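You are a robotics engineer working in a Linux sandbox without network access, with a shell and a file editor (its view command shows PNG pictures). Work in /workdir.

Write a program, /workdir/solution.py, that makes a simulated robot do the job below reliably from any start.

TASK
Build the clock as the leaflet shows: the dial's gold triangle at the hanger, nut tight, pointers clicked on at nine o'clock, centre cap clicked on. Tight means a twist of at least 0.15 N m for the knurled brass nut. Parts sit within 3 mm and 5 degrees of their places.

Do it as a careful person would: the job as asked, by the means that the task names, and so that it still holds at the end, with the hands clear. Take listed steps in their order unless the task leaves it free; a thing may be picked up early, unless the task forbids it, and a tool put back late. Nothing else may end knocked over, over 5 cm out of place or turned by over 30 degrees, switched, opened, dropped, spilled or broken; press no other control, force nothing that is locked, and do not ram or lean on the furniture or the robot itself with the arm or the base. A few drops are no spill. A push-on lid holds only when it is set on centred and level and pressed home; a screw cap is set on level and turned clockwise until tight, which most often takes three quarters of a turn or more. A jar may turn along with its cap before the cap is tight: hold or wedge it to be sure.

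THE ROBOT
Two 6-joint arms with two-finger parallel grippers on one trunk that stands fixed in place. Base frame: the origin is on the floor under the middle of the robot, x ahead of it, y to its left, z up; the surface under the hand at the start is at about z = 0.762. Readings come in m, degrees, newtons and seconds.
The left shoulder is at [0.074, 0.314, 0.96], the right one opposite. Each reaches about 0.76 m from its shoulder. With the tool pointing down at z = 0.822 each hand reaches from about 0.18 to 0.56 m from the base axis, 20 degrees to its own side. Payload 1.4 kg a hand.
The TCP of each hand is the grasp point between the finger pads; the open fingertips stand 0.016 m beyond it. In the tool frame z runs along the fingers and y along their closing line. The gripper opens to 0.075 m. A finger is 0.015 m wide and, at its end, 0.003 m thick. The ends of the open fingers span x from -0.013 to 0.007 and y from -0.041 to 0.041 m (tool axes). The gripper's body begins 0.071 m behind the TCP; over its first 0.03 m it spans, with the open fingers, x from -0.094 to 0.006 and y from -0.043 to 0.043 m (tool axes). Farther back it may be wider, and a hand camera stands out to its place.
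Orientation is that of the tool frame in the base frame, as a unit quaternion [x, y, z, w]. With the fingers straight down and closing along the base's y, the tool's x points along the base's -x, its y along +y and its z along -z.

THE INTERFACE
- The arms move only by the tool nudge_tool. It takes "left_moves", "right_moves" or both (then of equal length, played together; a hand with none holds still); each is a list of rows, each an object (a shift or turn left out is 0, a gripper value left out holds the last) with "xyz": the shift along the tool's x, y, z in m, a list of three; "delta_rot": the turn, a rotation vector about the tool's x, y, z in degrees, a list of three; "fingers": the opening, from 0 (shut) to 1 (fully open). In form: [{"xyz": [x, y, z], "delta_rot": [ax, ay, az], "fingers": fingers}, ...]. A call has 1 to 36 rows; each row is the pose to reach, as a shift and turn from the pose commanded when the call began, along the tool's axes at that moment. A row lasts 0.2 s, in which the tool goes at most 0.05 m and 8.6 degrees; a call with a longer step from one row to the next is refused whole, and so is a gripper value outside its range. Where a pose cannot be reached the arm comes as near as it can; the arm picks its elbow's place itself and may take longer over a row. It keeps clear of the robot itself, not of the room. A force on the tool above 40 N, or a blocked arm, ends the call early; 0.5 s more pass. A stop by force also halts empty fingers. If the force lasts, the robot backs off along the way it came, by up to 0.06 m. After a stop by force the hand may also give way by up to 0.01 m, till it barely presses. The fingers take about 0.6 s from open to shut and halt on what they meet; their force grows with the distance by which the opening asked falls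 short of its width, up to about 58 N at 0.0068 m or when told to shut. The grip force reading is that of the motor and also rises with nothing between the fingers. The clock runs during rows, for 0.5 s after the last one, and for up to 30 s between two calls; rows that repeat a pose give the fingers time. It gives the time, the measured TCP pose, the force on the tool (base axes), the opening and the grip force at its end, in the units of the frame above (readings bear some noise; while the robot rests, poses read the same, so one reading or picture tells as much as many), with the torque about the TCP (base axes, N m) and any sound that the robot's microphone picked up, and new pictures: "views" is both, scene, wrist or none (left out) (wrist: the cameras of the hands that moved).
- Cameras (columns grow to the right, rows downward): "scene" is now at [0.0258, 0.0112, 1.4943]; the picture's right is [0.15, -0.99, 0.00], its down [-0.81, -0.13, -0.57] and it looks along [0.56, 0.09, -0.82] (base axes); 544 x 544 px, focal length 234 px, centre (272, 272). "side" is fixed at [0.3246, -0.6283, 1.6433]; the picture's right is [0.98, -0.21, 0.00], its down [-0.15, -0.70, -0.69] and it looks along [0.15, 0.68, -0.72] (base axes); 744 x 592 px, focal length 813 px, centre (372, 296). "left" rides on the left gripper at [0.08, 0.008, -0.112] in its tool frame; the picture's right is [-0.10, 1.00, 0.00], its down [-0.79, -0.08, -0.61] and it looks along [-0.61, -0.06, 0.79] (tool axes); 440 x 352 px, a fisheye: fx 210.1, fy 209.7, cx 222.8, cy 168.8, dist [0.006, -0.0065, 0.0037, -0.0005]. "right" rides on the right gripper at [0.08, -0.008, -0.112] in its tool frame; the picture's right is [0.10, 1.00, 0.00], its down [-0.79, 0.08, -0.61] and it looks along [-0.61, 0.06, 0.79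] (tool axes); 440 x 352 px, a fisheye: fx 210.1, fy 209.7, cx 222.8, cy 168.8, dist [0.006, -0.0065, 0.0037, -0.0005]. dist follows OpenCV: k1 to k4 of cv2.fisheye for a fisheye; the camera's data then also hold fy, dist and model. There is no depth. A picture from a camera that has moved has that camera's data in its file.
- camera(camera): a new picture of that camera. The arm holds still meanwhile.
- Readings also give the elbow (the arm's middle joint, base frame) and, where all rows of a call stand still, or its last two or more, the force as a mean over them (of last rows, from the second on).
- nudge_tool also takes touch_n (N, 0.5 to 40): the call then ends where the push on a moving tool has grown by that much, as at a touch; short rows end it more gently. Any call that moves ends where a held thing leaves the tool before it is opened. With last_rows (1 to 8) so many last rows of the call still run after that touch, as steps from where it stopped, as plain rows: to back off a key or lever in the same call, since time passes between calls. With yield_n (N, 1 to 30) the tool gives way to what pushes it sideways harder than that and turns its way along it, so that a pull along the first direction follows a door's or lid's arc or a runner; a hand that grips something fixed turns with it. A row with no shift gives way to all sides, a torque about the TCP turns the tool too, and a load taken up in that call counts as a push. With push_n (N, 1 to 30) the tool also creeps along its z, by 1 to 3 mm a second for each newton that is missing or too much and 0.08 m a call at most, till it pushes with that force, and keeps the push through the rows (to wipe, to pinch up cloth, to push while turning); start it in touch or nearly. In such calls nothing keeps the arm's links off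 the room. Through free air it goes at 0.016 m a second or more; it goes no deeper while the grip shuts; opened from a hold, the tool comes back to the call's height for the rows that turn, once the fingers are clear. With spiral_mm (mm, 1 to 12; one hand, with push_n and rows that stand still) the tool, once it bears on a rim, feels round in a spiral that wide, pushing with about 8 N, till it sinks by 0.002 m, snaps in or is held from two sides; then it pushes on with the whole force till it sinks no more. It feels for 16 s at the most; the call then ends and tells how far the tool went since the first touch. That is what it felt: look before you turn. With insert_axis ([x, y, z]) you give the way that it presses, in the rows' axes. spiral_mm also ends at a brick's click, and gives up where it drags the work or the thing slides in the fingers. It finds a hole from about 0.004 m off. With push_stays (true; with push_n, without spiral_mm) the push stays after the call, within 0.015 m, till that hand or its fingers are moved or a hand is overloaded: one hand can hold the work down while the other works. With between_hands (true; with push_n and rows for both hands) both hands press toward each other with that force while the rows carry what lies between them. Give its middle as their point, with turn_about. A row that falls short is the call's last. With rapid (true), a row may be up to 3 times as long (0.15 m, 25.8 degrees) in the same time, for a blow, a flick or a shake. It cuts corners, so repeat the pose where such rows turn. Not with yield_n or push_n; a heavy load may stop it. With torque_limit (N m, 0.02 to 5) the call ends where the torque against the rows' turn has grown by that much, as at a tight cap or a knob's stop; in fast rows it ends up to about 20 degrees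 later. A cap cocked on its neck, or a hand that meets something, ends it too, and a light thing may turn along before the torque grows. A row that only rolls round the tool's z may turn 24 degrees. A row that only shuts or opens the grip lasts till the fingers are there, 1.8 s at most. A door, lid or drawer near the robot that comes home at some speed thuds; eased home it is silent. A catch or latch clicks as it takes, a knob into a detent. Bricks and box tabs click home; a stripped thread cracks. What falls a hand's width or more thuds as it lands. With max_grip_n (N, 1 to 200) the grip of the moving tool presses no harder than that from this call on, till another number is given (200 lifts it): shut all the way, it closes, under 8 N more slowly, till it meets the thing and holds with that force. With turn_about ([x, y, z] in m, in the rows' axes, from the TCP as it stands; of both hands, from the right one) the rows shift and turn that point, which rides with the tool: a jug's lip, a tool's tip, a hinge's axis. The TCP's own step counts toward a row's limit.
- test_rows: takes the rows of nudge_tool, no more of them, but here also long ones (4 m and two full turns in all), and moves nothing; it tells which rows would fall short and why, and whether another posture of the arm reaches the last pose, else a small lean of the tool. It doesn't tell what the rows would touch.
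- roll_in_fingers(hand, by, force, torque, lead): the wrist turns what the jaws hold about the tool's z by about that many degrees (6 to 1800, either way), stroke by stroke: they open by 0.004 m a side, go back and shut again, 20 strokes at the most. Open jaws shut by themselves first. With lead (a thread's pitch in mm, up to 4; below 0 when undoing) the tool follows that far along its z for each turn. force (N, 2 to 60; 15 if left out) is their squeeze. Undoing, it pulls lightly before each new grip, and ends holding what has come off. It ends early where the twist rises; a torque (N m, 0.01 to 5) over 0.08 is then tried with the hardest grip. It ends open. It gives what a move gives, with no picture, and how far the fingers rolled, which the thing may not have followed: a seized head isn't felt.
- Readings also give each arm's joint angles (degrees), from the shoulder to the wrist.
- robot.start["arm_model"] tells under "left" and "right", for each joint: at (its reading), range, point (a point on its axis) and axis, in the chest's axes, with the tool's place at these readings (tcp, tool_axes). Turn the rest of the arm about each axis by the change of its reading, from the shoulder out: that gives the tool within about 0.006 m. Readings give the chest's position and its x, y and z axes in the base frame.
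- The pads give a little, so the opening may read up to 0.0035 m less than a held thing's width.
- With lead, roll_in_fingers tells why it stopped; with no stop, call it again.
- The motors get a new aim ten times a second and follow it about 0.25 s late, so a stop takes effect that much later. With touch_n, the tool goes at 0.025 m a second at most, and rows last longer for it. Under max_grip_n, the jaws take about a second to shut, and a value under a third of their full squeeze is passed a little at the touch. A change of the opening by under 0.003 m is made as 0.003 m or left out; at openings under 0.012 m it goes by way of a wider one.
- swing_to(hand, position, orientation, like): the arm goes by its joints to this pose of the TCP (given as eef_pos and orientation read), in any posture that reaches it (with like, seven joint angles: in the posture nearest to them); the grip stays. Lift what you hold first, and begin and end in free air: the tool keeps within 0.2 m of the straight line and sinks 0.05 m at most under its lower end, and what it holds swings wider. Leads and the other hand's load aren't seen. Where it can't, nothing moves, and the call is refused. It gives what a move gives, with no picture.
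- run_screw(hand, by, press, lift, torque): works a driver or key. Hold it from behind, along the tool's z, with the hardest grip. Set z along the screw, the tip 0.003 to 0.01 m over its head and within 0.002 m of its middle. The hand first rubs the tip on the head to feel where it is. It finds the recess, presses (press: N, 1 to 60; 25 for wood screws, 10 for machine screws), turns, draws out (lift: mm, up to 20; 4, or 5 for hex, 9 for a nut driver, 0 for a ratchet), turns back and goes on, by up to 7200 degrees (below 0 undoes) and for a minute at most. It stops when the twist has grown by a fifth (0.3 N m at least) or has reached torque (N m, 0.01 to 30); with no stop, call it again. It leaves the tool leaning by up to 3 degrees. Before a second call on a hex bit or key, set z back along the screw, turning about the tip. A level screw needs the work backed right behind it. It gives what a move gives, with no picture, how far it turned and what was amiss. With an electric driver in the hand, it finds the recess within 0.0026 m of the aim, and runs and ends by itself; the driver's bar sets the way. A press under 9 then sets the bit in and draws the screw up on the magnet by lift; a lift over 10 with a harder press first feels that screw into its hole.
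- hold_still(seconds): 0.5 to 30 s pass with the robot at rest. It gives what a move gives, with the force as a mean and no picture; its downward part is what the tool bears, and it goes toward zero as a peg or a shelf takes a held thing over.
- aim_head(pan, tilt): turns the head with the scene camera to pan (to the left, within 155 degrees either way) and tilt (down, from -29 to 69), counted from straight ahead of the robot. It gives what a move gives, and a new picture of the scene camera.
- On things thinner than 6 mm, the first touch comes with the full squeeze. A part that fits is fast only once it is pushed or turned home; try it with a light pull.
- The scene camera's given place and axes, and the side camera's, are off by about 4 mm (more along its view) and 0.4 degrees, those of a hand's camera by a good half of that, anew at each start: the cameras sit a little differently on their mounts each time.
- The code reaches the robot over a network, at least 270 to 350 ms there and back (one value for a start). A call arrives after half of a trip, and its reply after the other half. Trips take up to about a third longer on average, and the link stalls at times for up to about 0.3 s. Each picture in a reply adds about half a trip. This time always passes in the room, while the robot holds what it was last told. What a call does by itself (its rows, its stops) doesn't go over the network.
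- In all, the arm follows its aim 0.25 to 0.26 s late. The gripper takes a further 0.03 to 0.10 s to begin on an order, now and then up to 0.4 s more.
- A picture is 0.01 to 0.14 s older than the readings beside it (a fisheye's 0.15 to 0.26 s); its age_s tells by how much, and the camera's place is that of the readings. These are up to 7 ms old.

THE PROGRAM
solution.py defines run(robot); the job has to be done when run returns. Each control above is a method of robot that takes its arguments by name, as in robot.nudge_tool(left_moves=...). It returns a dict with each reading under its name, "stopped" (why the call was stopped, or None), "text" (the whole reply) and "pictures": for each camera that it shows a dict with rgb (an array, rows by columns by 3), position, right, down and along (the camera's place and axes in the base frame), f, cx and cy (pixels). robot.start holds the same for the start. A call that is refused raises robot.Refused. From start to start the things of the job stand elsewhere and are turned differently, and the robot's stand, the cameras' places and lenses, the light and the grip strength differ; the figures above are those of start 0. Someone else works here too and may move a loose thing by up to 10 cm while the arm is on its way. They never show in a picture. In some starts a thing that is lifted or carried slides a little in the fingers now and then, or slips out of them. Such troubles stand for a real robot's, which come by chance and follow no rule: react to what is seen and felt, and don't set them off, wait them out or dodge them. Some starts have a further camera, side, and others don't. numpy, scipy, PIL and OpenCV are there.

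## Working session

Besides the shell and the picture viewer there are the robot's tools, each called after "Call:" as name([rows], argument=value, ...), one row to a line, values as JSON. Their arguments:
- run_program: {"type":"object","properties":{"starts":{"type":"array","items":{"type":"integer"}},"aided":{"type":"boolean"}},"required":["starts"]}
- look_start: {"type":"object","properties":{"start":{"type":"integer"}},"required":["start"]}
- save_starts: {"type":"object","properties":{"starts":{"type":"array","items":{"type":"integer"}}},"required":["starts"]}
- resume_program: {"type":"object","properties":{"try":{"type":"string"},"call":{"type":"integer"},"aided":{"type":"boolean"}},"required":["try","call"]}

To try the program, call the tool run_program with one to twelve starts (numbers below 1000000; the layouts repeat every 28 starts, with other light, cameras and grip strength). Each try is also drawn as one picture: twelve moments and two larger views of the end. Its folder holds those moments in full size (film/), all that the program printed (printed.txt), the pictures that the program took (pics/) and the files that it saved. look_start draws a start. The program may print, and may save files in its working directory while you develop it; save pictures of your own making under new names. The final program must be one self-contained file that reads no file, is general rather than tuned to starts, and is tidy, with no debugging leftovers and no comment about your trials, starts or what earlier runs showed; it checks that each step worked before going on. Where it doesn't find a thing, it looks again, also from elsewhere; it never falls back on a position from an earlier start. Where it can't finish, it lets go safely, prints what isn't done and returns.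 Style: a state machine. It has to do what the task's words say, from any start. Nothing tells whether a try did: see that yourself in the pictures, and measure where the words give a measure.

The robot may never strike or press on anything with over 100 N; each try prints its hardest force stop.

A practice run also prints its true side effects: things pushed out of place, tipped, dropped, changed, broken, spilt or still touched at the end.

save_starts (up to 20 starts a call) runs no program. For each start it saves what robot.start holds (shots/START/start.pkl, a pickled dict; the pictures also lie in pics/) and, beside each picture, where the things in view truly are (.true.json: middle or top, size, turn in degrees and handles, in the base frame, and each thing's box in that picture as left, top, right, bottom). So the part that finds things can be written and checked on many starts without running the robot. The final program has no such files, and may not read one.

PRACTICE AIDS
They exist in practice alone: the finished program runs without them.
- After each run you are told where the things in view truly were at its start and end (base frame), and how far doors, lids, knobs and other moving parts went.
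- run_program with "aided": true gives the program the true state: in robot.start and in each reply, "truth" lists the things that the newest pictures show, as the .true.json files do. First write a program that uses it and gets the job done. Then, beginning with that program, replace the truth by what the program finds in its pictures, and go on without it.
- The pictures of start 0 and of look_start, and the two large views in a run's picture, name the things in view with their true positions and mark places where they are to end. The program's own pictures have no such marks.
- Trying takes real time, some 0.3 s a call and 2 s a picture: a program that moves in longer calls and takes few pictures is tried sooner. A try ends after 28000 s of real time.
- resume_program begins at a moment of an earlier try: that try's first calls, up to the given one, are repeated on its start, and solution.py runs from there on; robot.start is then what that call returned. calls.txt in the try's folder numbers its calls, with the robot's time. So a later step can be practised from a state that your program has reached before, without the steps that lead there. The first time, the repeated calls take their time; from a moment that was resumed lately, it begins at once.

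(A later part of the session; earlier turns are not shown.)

View /workdir/v/m.png

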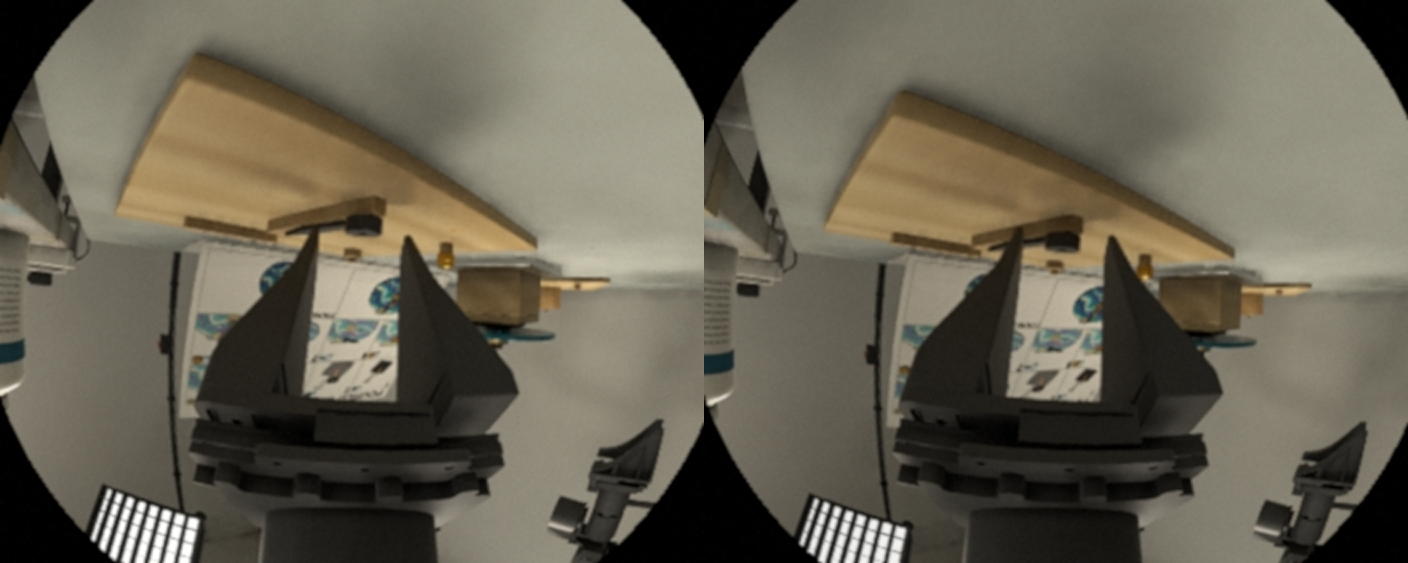

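```bash
cd /workdir && ls && wc -l src/* && cat build.sh && cat solution.py
```

```text
__pycache__
build.sh
bun.py
bundle.py
clock.py
clock030.py
core.py
dev.py
e_rub.py
ex.py
kin.py
models.py
mont.py
off.py
pics
reach.py
reach2.py
reach3.py
reach4.py
runs
shots
solution.py
src
src_v028
src_v030
start0
t1.py
t10.py
t11.py
t12.py
t13.py
t14.py
t15.py
t16.py
t17.py
t18.py
t19.py
t2.py
t20.py
t21.py
t22.py
t23.py
t24.py
t25.py
t26.py
t27.py
t28.py
t3.py
t4.py
t5.py
t6.py
t7.py
t8.py
t9.py
trk.py
trk_old.py
v
vis.py
  109 src/01_geometry.py
  130 src/02_solids.py
  253 src/03_pictures.py
   61 src/04_survey.py
  251 src/05_arm.py
  131 src/06_world.py
   59 src/07_parts.py
  263 src/08_job.py
  233 src/09_job2.py
 1490 total
#!/bin/bash
# build.sh [dev]
cd /workdir; cat src/0*.py > clock.py
if [ "$1" = final ]; then cp clock.py solution.py; fi
import sys; sys.path.insert(0,'/workdir')
import dev,pickle,numpy as np
def run(robot):
    hard=any(np.allclose(robot.start['left_eef_pos'],pickle.load(open(f'/workdir/shots/{s}/start.pkl','rb'))['left_eef_pos'],atol=.002) for s in (3,11))
    def is_tight(j,t):
        if t>.22 or j.grip>18:
            if hard and j.grip<40:
                j.grip+=12; return False
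            return True
    dev.Job.is_tight=is_tight
    dev.go(robot,verbose=True)
```

```bash
cd /workdir && cat src/01_geometry* src/02_solids*
```

```text
"""Builds the poured clock: spacer, dial, washer, nut, hour pointer, minute pointer, cap.

The arms are soft and their readings are off by millimetres, so every fine move is
steered by the hand cameras: models of the things are fitted to the edges in each
picture, and short pulses on the joints take out what error is left.

Lengths are in metres, angles in degrees, and poses are 4 x 4 matrices.
"""
from collections import Counter
from dataclasses import dataclass
from functools import lru_cache

import cv2
import numpy as np
from scipy.ndimage import gaussian_filter1d
from scipy.spatial import ConvexHull
from scipy.spatial.transform import Rotation


class Trouble(Exception):
    """A step did not work out."""


class OutOfReach(Trouble):
    """An arm cannot take a pose."""


class NotSeen(Trouble):
    """A thing does not show where it was expected."""


# ---------------------------------------------------------------- geometry

UP = np.array([0.0, 0.0, 1.0])
ORIGIN = np.zeros(3)


def rotation(vector):
    """Matrix of a rotation vector given in radians."""
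    return cv2.Rodrigues(np.array(vector, float))[0]


def rotation_vector(R):
    return Rotation.from_matrix(R).as_rotvec()


def about_y(degrees):
    return rotation([0, np.radians(degrees), 0])


def about_z(degrees):
    return rotation([0, 0, np.radians(degrees)])


def frame(place=ORIGIN, R=np.eye(3)):
    T = np.eye(4)
    T[:3, :3], T[:3, 3] = R, place
    return T


def inv(T):
    return frame(-T[:3, :3].T @ T[:3, 3], T[:3, :3].T)


def apply(T, points):
    return np.asarray(points) @ T[:3, :3].T + T[:3, 3]


def unit(v):
    return v / np.maximum(np.linalg.norm(v, axis=-1, keepdims=True), 1e-12)


def twist(A, B):
    """Shift and rotation vector that take pose B to pose A."""
    return np.r_[A[:3, 3] - B[:3, 3], rotation_vector(A[:3, :3] @ B[:3, :3].T)]


def shifted(T, step):
    """Pose T moved by a shift or by a twist."""
    R = rotation(step[3:]) @ T[:3, :3] if len(step) > 3 else T[:3, :3]
    return frame(T[:3, 3] + step[:3], R)


def turned(T, pivot, R):
    """Pose T turned by R about a point."""
    return frame(pivot - R @ pivot, R) @ T


def wrap(degrees):
    return (degrees + 180) % 360 - 180


def heading(T):
    return np.degrees(np.arctan2(T[1, 0], T[0, 0]))


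def slant(T):
    """Angle between the z axes of T and of the frame it is given in."""
    return np.degrees(np.arccos(np.clip(T[2, 2], -1, 1)))


def toward(azimuth):
    return about_z(azimuth)[:, 0]


def lean(azimuth, tilt):
    """Tool orientation: fingers down, then tilted to point along the azimuth."""
    return about_z(azimuth) @ about_y(-tilt) @ np.diag([-1.0, 1.0, -1.0])


# ---------------------------------------------------------------- shapes of the things

class Solid:
    """A convex body of one material."""

    def __init__(self, points, material):
        points = np.asarray(points, float)
        hull = ConvexHull(points)
        self.material = material
        self.middle = points.mean(0)
        self.size = np.linalg.norm(points - self.middle, axis=1).max()
        self.planes, face = np.unique(np.round(hull.equations, 7), axis=0, return_inverse=True)
        face = face.ravel()
        edges = np.array([(*np.delete(hull.simplices[i], k), face[i], face[j])
                          for i in range(len(face)) for k, j in enumerate(hull.neighbors[i])
                          if j > i and face[i] != face[j]])
        self.starts, self.ends, self.faces = points[edges[:, 0]], points[edges[:, 1]], edges[:, 2:]

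    def outline(self, eye, step):
        """Points on the outline seen from eye, step radians apart, with their outward normals."""
        facing = self.planes[:, :3] @ eye + self.planes[:, 3] > 0
        rim = facing[self.faces[:, 0]] != facing[self.faces[:, 1]]
        if not rim.any():
            return np.zeros((0, 3)), np.zeros((0, 3))
        a, b = self.starts[rim] - eye, self.ends[rim] - eye
        cross = np.cross(a, b)
        normals = unit(cross) * np.sign(np.sum(cross * (a + eye - self.middle), 1))[:, None]
        arcs = np.arctan2(np.linalg.norm(cross, axis=1), np.sum(a * b, 1))
        total = np.r_[0, np.cumsum(arcs)]
        along = np.arange(step / 2, total[-1], step)
        i = np.searchsorted(total, along) - 1
        share = (along - total[i]) / arcs[i]
        near = share * np.linalg.norm(a, axis=1)[i]
        share = near / (near + (1 - share) * np.linalg.norm(b, axis=1)[i])
        return eye + a[i] + (b[i] - a[i]) * share[:, None], normals[i]

    def hit(self, eye, rays):
        """Distance along each ray to the body, infinite for a miss."""
        distance = np.full(len(rays), np.inf)
        near = np.linalg.norm(np.cross(rays, self.middle - eye), axis=1) < self.size
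        slope = rays[near] @ self.planes[:, :3].T
        with np.errstate(divide='ignore', invalid='ignore'):
            t = -(self.planes[:, :3] @ eye + self.planes[:, 3]) / slope
        enter, leave = np.where(slope < 0, t, 0).max(1), np.where(slope >= 0, t, np.inf).min(1)
        distance[near] = np.where((enter < leave) & (enter > 0), enter, np.inf)
        return distance


def box(xs, ys, zs, material):
    return Solid([(x, y, z) for x in xs for y in ys for z in zs], material)


def lathe(profile, material, at=(0, 0), sides=32):
    """Body of revolution from a list of (radius, height)."""
    angles = np.arange(sides) * 2 * np.pi / sides
    grow = 2 / (1 + np.cos(np.pi / sides))
    return Solid([(at[0] + grow * r * np.cos(a), at[1] + grow * r * np.sin(a), z)
                  for r, z in profile for a in angles], material)


def disc(radius, bottom, top, material, at=(0, 0), sides=32):
    return lathe([(radius, bottom), (radius, top)], material, at, sides)


def rounded_block(half, radius, bottom, top, material):
    profile = [(radius, bottom), (radius, top - radius), (0.707 * radius, top - 0.293 * radius), (0, top)]
    return Solid([(sx * (half - radius + r * np.cos(a)), sy * (half - radius + r * np.sin(a)), z)
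                  for sx in (1, -1) for sy in (1, -1) for a in np.radians([0, 45, 90])
                  for r, z in profile], material)


def pointer(length, widest_at, half_width):
    blade = [(x, side * y, z) for x, y in ((0.006, 0.00286), (widest_at, half_width), (length, 0.0002))
             for side in (1, -1) for z in (0, 0.0024)]
    return [disc(0.008, 0, 0.0065, 'black'), Solid(blade, 'black')]


def board():
    return [box((-0.10, 0.10), (-0.12, 0.12), (-0.00005, 0), 'wood'),
            box((-0.09998, 0.09998), (-0.11998, 0.11998), (-0.0088, -0.00005), 'shaded wood')]


@lru_cache(None)
def gripper(opening):
    """Fingers (the first four bodies) and gripper body in the tool frame."""
    knuckle = [(0.006, 0, -0.0104), (0.006, 0.0075, -0.0104),
               (-0.0269, 0.0004, -0.0104), (-0.0269, 0.004, -0.0104)]
    tip = [(x, y, 0.016) for x in (0.006, -0.0063) for y in (0.00015, 0.00277)]
    root = [(0.009, 0.0208, -0.05), (0.009, 0.004, -0.05), (-0.05, 0.004, -0.05), (-0.05, 0.012, -0.05)]
    fingers = [Solid([(x, side * (opening / 2 + y), z) for x, y, z in knuckle + end], 'robot')
               for side in (1, -1) for end in (tip, root)]
    wide = opening / 2 + 0.032
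    return fingers + [box((-0.094, 0.010), (-wide, wide), (-0.07, -0.048), 'robot'),
                      box((-0.094, 0.012), (-0.055, 0.055), (-0.13, -0.06), 'robot')]


CORNER = np.array([0.006, 0.0, 0.016])   # lowest edge of the fingertips of a tilted tool

# The clock's frame: origin on top of the movement, z up the shaft, x toward the hanger.
MOVEMENT_TOP = 0.818
SHAFT_TOP = 0.042
BLOCK = box((-0.0422, 0.0422), (-0.0422, 0.0422), (-0.067, -0.007), 'wood')
MOVEMENT = rounded_block(0.0287, 0.0042, -0.007, 0.0002, 'black')
HANGER = box((0.028, 0.098), (-0.007, 0.007), (-0.005, -0.003), 'steel')
SHAFT = [lathe([(0.0039, 0), (0.0039, 0.0203), (0.0029, 0.0215)], 'brass', sides=20),
         disc(0.0029, 0.0215, 0.0295, 'white', sides=16),
         disc(0.0023, 0.0295, 0.0355, 'brass', sides=16),
         disc(0.0009, 0.0355, 0.042, 'steel', sides=12)]

# A board's frame: origin in the middle of its top.
BOARD_TOP = 0.7485
BOARD_HALF = (0.10, 0.12)
DIAL_STAND = disc(0.03, 0, 0.046, 'wood', at=(0.01, 0.04))

# A part's frame: origin in the middle of its foot, x toward its tip or its triangle.
DIAL_RADIUS, DIAL_THICKNESS = 0.075, 0.0056
DIAL_DOTS = np.array([apply(frame(R=about_z(30 * hour)), [0.0632, 0, DIAL_THICKNESS])
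                      for hour in range(1, 12)])
DOME = [(0.0065 * np.cos(a), 0.0066 + 0.0034 * np.sin(a)) for a in np.radians([0, 25, 50, 75, 89])]
SHAPES = {
    'spacer': [disc(0.016, 0, 0.004, 'black')],
    'dial': [disc(DIAL_RADIUS, 0, DIAL_THICKNESS, 'resin', sides=90)],
    'washer': [disc(0.011, 0, 0.002, 'brass')],
    'nut': [disc(0.0125, 0, 0.0075, 'brass')],
    'hour pointer': pointer(0.0437, 0.0267, 0.00675),
    'minute pointer': pointer(0.0625, 0.0397, 0.00486),
    'cap': [lathe([(0.0065, 0)] + DOME, 'brass', sides=24)],
}
```

```bash
cd /workdir && cat src/03_pictures* src/04_survey*
```

```text
# ---------------------------------------------------------------- pictures

COLOURS = {'table': (1, 1, 1), 'steel': (1, 1, 1), 'white': (1, 1, 1), 'wood': (1, 0.79, 0.5),
           'shaded wood': (1, 0.79, 0.5), 'brass': (1, 0.68, 0.12), 'resin': (0.15, 0.6, 0.72),
           'black': (0, 0, 0), 'robot': (0, 0, 0)}
MATERIALS = list(COLOURS)


def contrast(inside, outside):
    """Weights on red, green and blue that tell one material from another; zero if none do."""
    a, b = np.array(COLOURS[inside], float), np.array(COLOURS[outside], float)
    if (inside, outside) == ('wood', 'shaded wood'):
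        return np.array([0.7, 0.3, 0])
    if (inside, outside) == ('shaded wood', 'table'):
        return np.array([0, 0, -1.0])
    if outside == 'robot' or np.allclose(a, b):
        return np.zeros(3)
    if not a.any() or not b.any():
        return unit(a) - unit(b)
    if {inside, outside} == {'brass', 'resin'}:
        return np.array([0.6, 0.15, -0.75]) * (1 if inside == 'brass' else -1)
    if 'resin' in (inside, outside):
        return np.array([-1.0 if inside == 'resin' else 1.0, 0, 0])
    return unit(a - (a @ unit(b)) * unit(b))


CONTRAST = np.array([[contrast(a, b) for b in MATERIALS] for a in MATERIALS])


class Shot:
    """A picture with its camera model; colours are balanced on a part known to be grey."""

    def __init__(self, picture):
        rgb = np.asarray(picture['rgb'], np.float32)
        self.dist = picture.get('dist')
        self.focal = np.array([picture['f'], picture.get('fy', picture['f'])])
        self.centre = np.array([picture['cx'], picture['cy']]) - 0.5
        u, _, vt = np.linalg.svd(np.array([picture['right'], picture['down'], picture['along']]).T)
        self.pose = frame(picture['position'], u @ vt)
        if self.dist is None:
            grey = np.median(rgb[136:-136, 136:-136].reshape(-1, 3), 0)
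        else:
            grey = rgb[285:345, 170:270].reshape(-1, 3).mean(0)   # the gripper's body
        self.rgb = rgb * (grey.mean() / np.maximum(grey, 1)).astype(np.float32)
        self.light = 255 * (self.rgb / 255) ** 2.2

    def bend(self, angle):
        return 1 + sum(k * angle ** (2 * i + 2) for i, k in enumerate(self.dist))

    def project(self, X):
        """Pixels of points given in the camera's frame."""
        if self.dist is None:
            return X[..., :2] / np.maximum(X[..., 2:], 1e-3) * self.focal + self.centre
        radius = np.maximum(np.hypot(X[..., 0], X[..., 1]), 1e-12)
        angle = np.arctan2(radius, X[..., 2])
        return X[..., :2] * (angle * self.bend(angle) / radius)[..., None] * self.focal + self.centre

    def ray(self, pixel):
        flat = (pixel - self.centre) / self.focal
        if self.dist is None:
            return unit(np.r_[flat, 1])
        angle = radius = np.linalg.norm(flat)
        for _ in range(5):
            angle = radius / self.bend(angle)
        return np.r_[unit(flat) * np.sin(angle), np.cos(angle)]

    def inside(self, pixels, margin=4):
        within = ((pixels > margin) & (pixels < np.array(self.rgb.shape[1::-1]) - 1 - margin)).all(-1)
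        if self.dist is not None:
            within &= np.linalg.norm(pixels - self.centre, axis=-1) < 222 - margin
        return within


def sample(image, pixels):
    """Interpolated values of an image at a two-dimensional array of pixels."""
    pixels = pixels.astype(np.float32)
    return cv2.remap(image, pixels[..., 0], pixels[..., 1], cv2.INTER_LINEAR, borderMode=cv2.BORDER_REPLICATE)


def placed(bodies, T):
    """Bodies, each with its pose, moved by T."""
    return [(solid, T @ pose) for solid, pose in bodies]


def at_origin(solids):
    return [(solid, np.eye(4)) for solid in solids]


def cast(bodies, rays):
    """First body (in the camera's frame) on each ray, -1 for none, and its distance."""
    distances = np.array([solid.hit(inv(T)[:3, 3], rays @ T[:3, :3]) for solid, T in bodies])
    nearest = distances.min(0)
    return np.where(np.isfinite(nearest), distances.argmin(0), -1), nearest


def visible_edges(shot, bodies, T, others, spacing=2.0):
    """Outline points of a model that should show as clear edges, with normals, colour weights and owners."""
    pixel = 1 / shot.focal[0]
    points, normals, owners = [], [], []
    for i, (solid, pose) in enumerate(bodies):
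        p, n = solid.outline(inv(T @ pose)[:3, 3], spacing * pixel * (1 if solid.size < 0.04 else 1.5))
        points.append(apply(pose, p))
        normals.append(n @ pose[:3, :3].T)
        owners.append(np.full(len(p), i))
    points, normals, owners = np.vstack(points), np.vstack(normals), np.concatenate(owners)
    keep = shot.inside(shot.project(apply(T, points)))
    points, normals, owners = points[keep], normals[keep], owners[keep]
    scene = placed(bodies, T) + list(others)
    materials = np.array([MATERIALS.index(solid.material) for solid, _ in scene] + [MATERIALS.index('table')])
    rays, outward = unit(apply(T, points)), normals @ T[:3, :3].T
    hits = cast(scene, unit(np.vstack([rays + outward * pixel * k for k in (-0.3, -2, 0.4, 2)])))[0].reshape(4, -1)
    seen = materials[hits]
    weights = CONTRAST[materials[owners], seen[2]]
    keep = (hits[0] == owners) & (seen[1] == materials[owners]) & (seen[2] == seen[3]) & weights.any(1)
    return points[keep], normals[keep], weights[keep], owners[keep]


def picture_normals(shot, T, points, normals):
    X, outward = apply(T, points), normals @ T[:3, :3].T
    pixels = shot.project(X)
    tangent = unit(shot.project(X + 1e-4 * np.cross(unit(X), outward)) - pixels)
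    across = np.c_[-tangent[:, 1], tangent[:, 0]]
    return pixels, across * np.sign(np.sum(across * (shot.project(X + 1e-4 * outward) - pixels), 1))[:, None]


def find_edges(shot, pixels, across, weights, reach):
    """Offset and strength of the best edge along each normal; its exact place is read in linear light."""
    steps = np.arange(-reach - 2, reach + 2.01, 0.5)
    lines = pixels[:, None] + across[:, None] * steps[None, :, None]
    along = np.c_[-across[:, 1], across[:, 0]][:, None]

    def slopes(image):
        profile = sum(np.einsum('ntc,nc->nt', sample(image, lines + k * along), weights) for k in (-0.7, 0, 0.7))
        return -2 * gaussian_filter1d(profile / 3, 1.3, axis=1, order=1, mode='nearest')

    strength, slope = slopes(shot.rgb), slopes(shot.light)
    score = strength * np.exp(-0.5 * (steps / (1.5 * reach)) ** 2)
    score[:, :3] = score[:, -3:] = -1e9
    i, row = score.argmax(1), np.arange(len(pixels))
    strength = strength[row, i]
    for _ in range(3):
        climb = (slope[row, i + 1] > slope[row, i]).astype(int) - (slope[row, i - 1] > slope[row, i])
        i = np.clip(i + climb, 2, len(steps) - 3)
    a, b, c = slope[row, i - 1], slope[row, i], slope[row, i + 1]
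    offset = steps[i] + 0.25 * np.clip((a - c) / np.minimum(a - 2 * b + c, -1e-6), -1, 1)
    return offset, np.where((b >= a) & (b >= c), strength, 0)


def find_dots(shot, dots, T, others, reach):
    """The gold dots that show, and their middles in the picture."""
    pixels = shot.project(apply(T, dots))
    clear = shot.inside(pixels, 8)
    for step in ([1, 0, 0], [-1, 0, 0], [0, 1, 0], [0, -1, 0]):
        X = apply(T, dots + 0.005 * np.array(step))
        clear &= cast(others, unit(X))[1] > np.linalg.norm(X, axis=1)
    spread = np.stack([shot.project(apply(T, dots + step)) - pixels for step in np.eye(3)[:2] * 0.004], -1)
    shape = np.linalg.inv(spread @ spread.transpose(0, 2, 1) + 4 * np.eye(2))
    grid = np.mgrid[-8:8.1:0.5, -8:8.1:0.5].reshape(2, -1).T
    window = np.clip(3 - 2 * np.einsum('gi,nij,gj->ng', grid, shape, grid), 0, 1)
    for mask in [np.linalg.norm(grid, axis=1) < reach + 2] + [window] * 3:
        gold = np.maximum(sample(shot.rgb, pixels[:, None] + grid) @ [0.4, 0.6, -1] - 4, 0)
        weight = gold ** 1.5 * mask
        pixels = pixels + weight @ grid / (weight.sum(1)[:, None] + 1e-6)
    clear &= gold[:, len(grid) // 2] > 10
    return dots[clear], pixels[clear]


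def search(shot, bodies, T, others, degrees):
    """Pose within some degrees of the view whose outline lies best on the picture's edges."""
    points, normals, weights, _ = visible_edges(shot, bodies, T, others, spacing=4)
    if len(points) < 10:
        return T
    across = picture_normals(shot, T, points, normals)[1]
    smooth = cv2.GaussianBlur(shot.rgb, (0, 0), 1.5)
    middle = apply(T, points).mean(0)
    count = int(np.radians(degrees) * shot.focal[0] / 2)
    shifts = np.mgrid[-count:count + 1, -count:count + 1].reshape(2, -1).T * 2.0
    best, found = -np.inf, T
    for roll in np.radians(np.linspace(-degrees, degrees, 7)):
        for scale in (0.94, 1, 1.06):
            tried = shifted(turned(T, ORIGIN, rotation(unit(middle) * roll)), middle * (scale - 1))
            pixels = shot.project(apply(tried, points))
            inner, outer = (sample(smooth, pixels + k * across + shifts[:, None]) for k in (-2, 2))
            scores = np.tanh(np.einsum('snc,nc->sn', inner - outer, weights) / 15).mean(1)
            if scores.max() > best:
                best, centre = scores.max(), pixels.mean(0)
                swing = np.cross(shot.ray(centre), shot.ray(centre + shifts[scores.argmax()]))
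                found = turned(tried, ORIGIN, rotation(swing))
    return found


def belief(shift, degrees, axes=np.eye(3)):
    """Information matrix of a pose known to these standard deviations along and about the axes."""
    deviations = np.r_[np.broadcast_to(shift, 3), np.radians(np.broadcast_to(degrees, 3))]
    both = np.kron(np.eye(2), axes)
    return both @ np.diag(deviations ** -2.0) @ both.T


class Fit:
    """The pose of a model in the camera's frame, fitted to a picture's edges from a first guess.

    prior is the belief in the guess, about pivot; share is the part of the outline that was found.
    """

    def __init__(self, shot, bodies, guess, others, prior, pivot=None, reaches=(6, 4, 2.5, 2, 2), dots=None):
        self.pose, self.share, self.found, self.owners = guess, 0.0, np.zeros(0, bool), np.zeros(0, int)
        self.information = prior
        pivot = guess[:3, 3] if pivot is None else pivot
        for reach in reaches:
            points, normals, weights, owners = visible_edges(shot, bodies, self.pose, others)
            if len(points) < 6:
                return
            pixels, across = picture_normals(shot, self.pose, points, normals)
            offset, strength = find_edges(shot, pixels, across, weights, reach)
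            goals, trust = pixels + across * offset[:, None], np.clip((strength - 1.5) / 4, 0, 1)
            if dots is not None:
                shown, middles = find_dots(shot, dots, self.pose, placed(bodies[1:], self.pose) + others, reach)
                points, goals = np.vstack([points, shown, shown]), np.vstack([goals, middles, middles])
                across = np.vstack([across, np.repeat(np.eye(2), len(shown), 0)])
                trust, owners = np.r_[trust, [6] * 2 * len(shown)], np.r_[owners, [-1] * 2 * len(shown)]
            for scale in (reach, reach / 2, max(reach / 3, 0.8), max(reach / 4, 0.8)):
                X = apply(self.pose, points)
                pixels = shot.project(X)
                misses = np.sum((goals - pixels) * across, 1)
                slopes = np.stack([np.sum((shot.project(X + 1e-5 * e) - pixels) * across, 1)
                                   for e in np.eye(3)], 1) / 1e-5
                J = np.c_[slopes, np.cross(X - pivot, slopes)]
                weight = 4 * trust / (1 + (misses / scale) ** 2) ** 2
                moved = self.pose @ inv(guess)
                drift = np.r_[apply(moved, pivot) - pivot, rotation_vector(moved[:3, :3])]
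                self.information = J.T @ (J * weight[:, None]) + prior
                step = np.linalg.solve(self.information, J.T @ (weight * misses) - prior @ drift)
                self.pose = shifted(turned(self.pose, pivot, rotation(step[3:])), step[:3])
        misses = np.sum((goals - shot.project(apply(self.pose, points))) * across, 1)
        self.points, self.owners, self.found = points, owners, (np.abs(misses) < 1) & (trust > 0.3)
        self.share = self.found.mean()


def triangle_angle(shot, T):
    """Where the gold triangle lies on a dial at pose T (camera's frame), and how well the pattern matches."""
    angles, radii = np.radians(np.arange(0, 360, 0.5)), np.arange(0.052, 0.074, 0.001)[:, None]
    x, y = radii * np.cos(angles), radii * np.sin(angles)
    pixels = shot.project(apply(T, np.stack([x, y, np.full_like(x, DIAL_THICKNESS)], -1)))
    colours = sample(shot.rgb, pixels)
    gold = np.clip(6 * (colours[..., 0] - colours[..., 2]) / (colours.sum(-1) + 30), 0, 1) * shot.inside(pixels)
    pattern = np.clip(((x - 0.0535) * 0.55 - np.abs(y)) / 0.001 + 0.5, 0, 1)
    for hour, (dx, dy, _) in enumerate(DIAL_DOTS, 1):
        pattern += np.exp(-((x - dx) ** 2 + (y - dy) ** 2) / (2 * (0.002 if hour % 3 else 0.003) ** 2))
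    pattern -= pattern.mean(1, keepdims=True)
    match = np.fft.irfft((np.fft.rfft(gold) * np.conj(np.fft.rfft(pattern))).sum(0))
    return wrap(np.degrees(angles[match.argmax()])), match.max() / (pattern ** 2).sum()


# ---------------------------------------------------------------- finding things from the head

MAP_STEP = 0.003
MAP_X, MAP_Y = np.meshgrid(np.arange(0.25, 0.85, MAP_STEP), np.arange(-0.65, 0.70, MAP_STEP), indexing='ij')


def colour_maps(shot):
    """How much each pixel looks like wood, like the dial's resin and like black plastic."""
    red, _, blue = np.moveaxis(cv2.GaussianBlur(shot.rgb, (0, 0), 0.7), -1, 0)
    warmth = (red - blue) / (red + blue + 20)
    bright = shot.rgb.max(-1)
    return {'wood': np.clip((warmth - 0.04) / 0.06, 0, 1), 'resin': np.clip((-warmth - 0.05) / 0.1, 0, 1),
            'black': np.clip((0.8 - bright / (cv2.blur(bright, (41, 41)) + 1)) / 0.2, 0, 1)}


def locate(shot, patches, headings):
    """Level pose that best matches patches of (colour, height, weight, test of x and y), and its score."""
    maps = colour_maps(shot)
    views = []
    for colour, height, _, _ in patches:
        pixels = shot.project(apply(inv(shot.pose), np.stack([MAP_X, MAP_Y, np.full_like(MAP_X, height)], -1)))
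        views.append(sample(maps[colour], pixels) * shot.inside(pixels))
    grid = np.mgrid[-60:61, -60:61].transpose(1, 2, 0) * MAP_STEP
    best, found = -np.inf, None
    for angle in headings:
        x, y = np.moveaxis(grid @ about_z(angle)[:2, :2], -1, 0)
        score = 0
        for view, (_, _, weight, test) in zip(views, patches):
            kernel = test(x, y).astype(np.float32)
            score = score + weight * cv2.filter2D(view, -1, kernel / kernel.sum(), borderType=cv2.BORDER_CONSTANT)
        if score.max() > best:
            best, i = score.max(), score.argmax()
            found = frame([MAP_X.flat[i], MAP_Y.flat[i], 0], about_z(angle))
    return found, best


def rectangle(half_x, half_y, at=(0, 0), band=None):
    """Test for a rectangle, or for a band of this width just inside (below zero) or outside it."""
    def test(x, y):
        out = np.maximum(np.abs(x - at[0]) - half_x, np.abs(y - at[1]) - half_y)
        return out < 0 if band is None else (out > min(band, 0)) & (out < max(band, 0))
    return test


def circle(radius, at):
    return lambda x, y: np.hypot(x - at[0], y - at[1]) < radius


BOARD_PATCHES = [('wood', BOARD_TOP, 1, rectangle(*BOARD_HALF, band=-0.02)),
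                 ('wood', BOARD_TOP, -1, rectangle(*BOARD_HALF, band=0.02))]
DIAL_PATCH = ('resin', BOARD_TOP + 0.052, 1, circle(DIAL_RADIUS, (0.01, 0.04)))
PATCHES = {
    'dial board': BOARD_PATCHES + [DIAL_PATCH],
    'pointer board': BOARD_PATCHES + [DIAL_PATCH[:2] + (-1, DIAL_PATCH[3])],
    'clock': [('black', MOVEMENT_TOP, 1, rectangle(0.027, 0.027)),
              ('black', MOVEMENT_TOP - 0.007, -1, rectangle(0.044, 0.044, band=-0.008)),
              ('wood', MOVEMENT_TOP - 0.037, 1, rectangle(0.017, 0.04, at=(-0.042, 0))),
              ('wood', MOVEMENT_TOP - 0.037, -1, rectangle(0.07, 0.05, band=0.03))],
}
```

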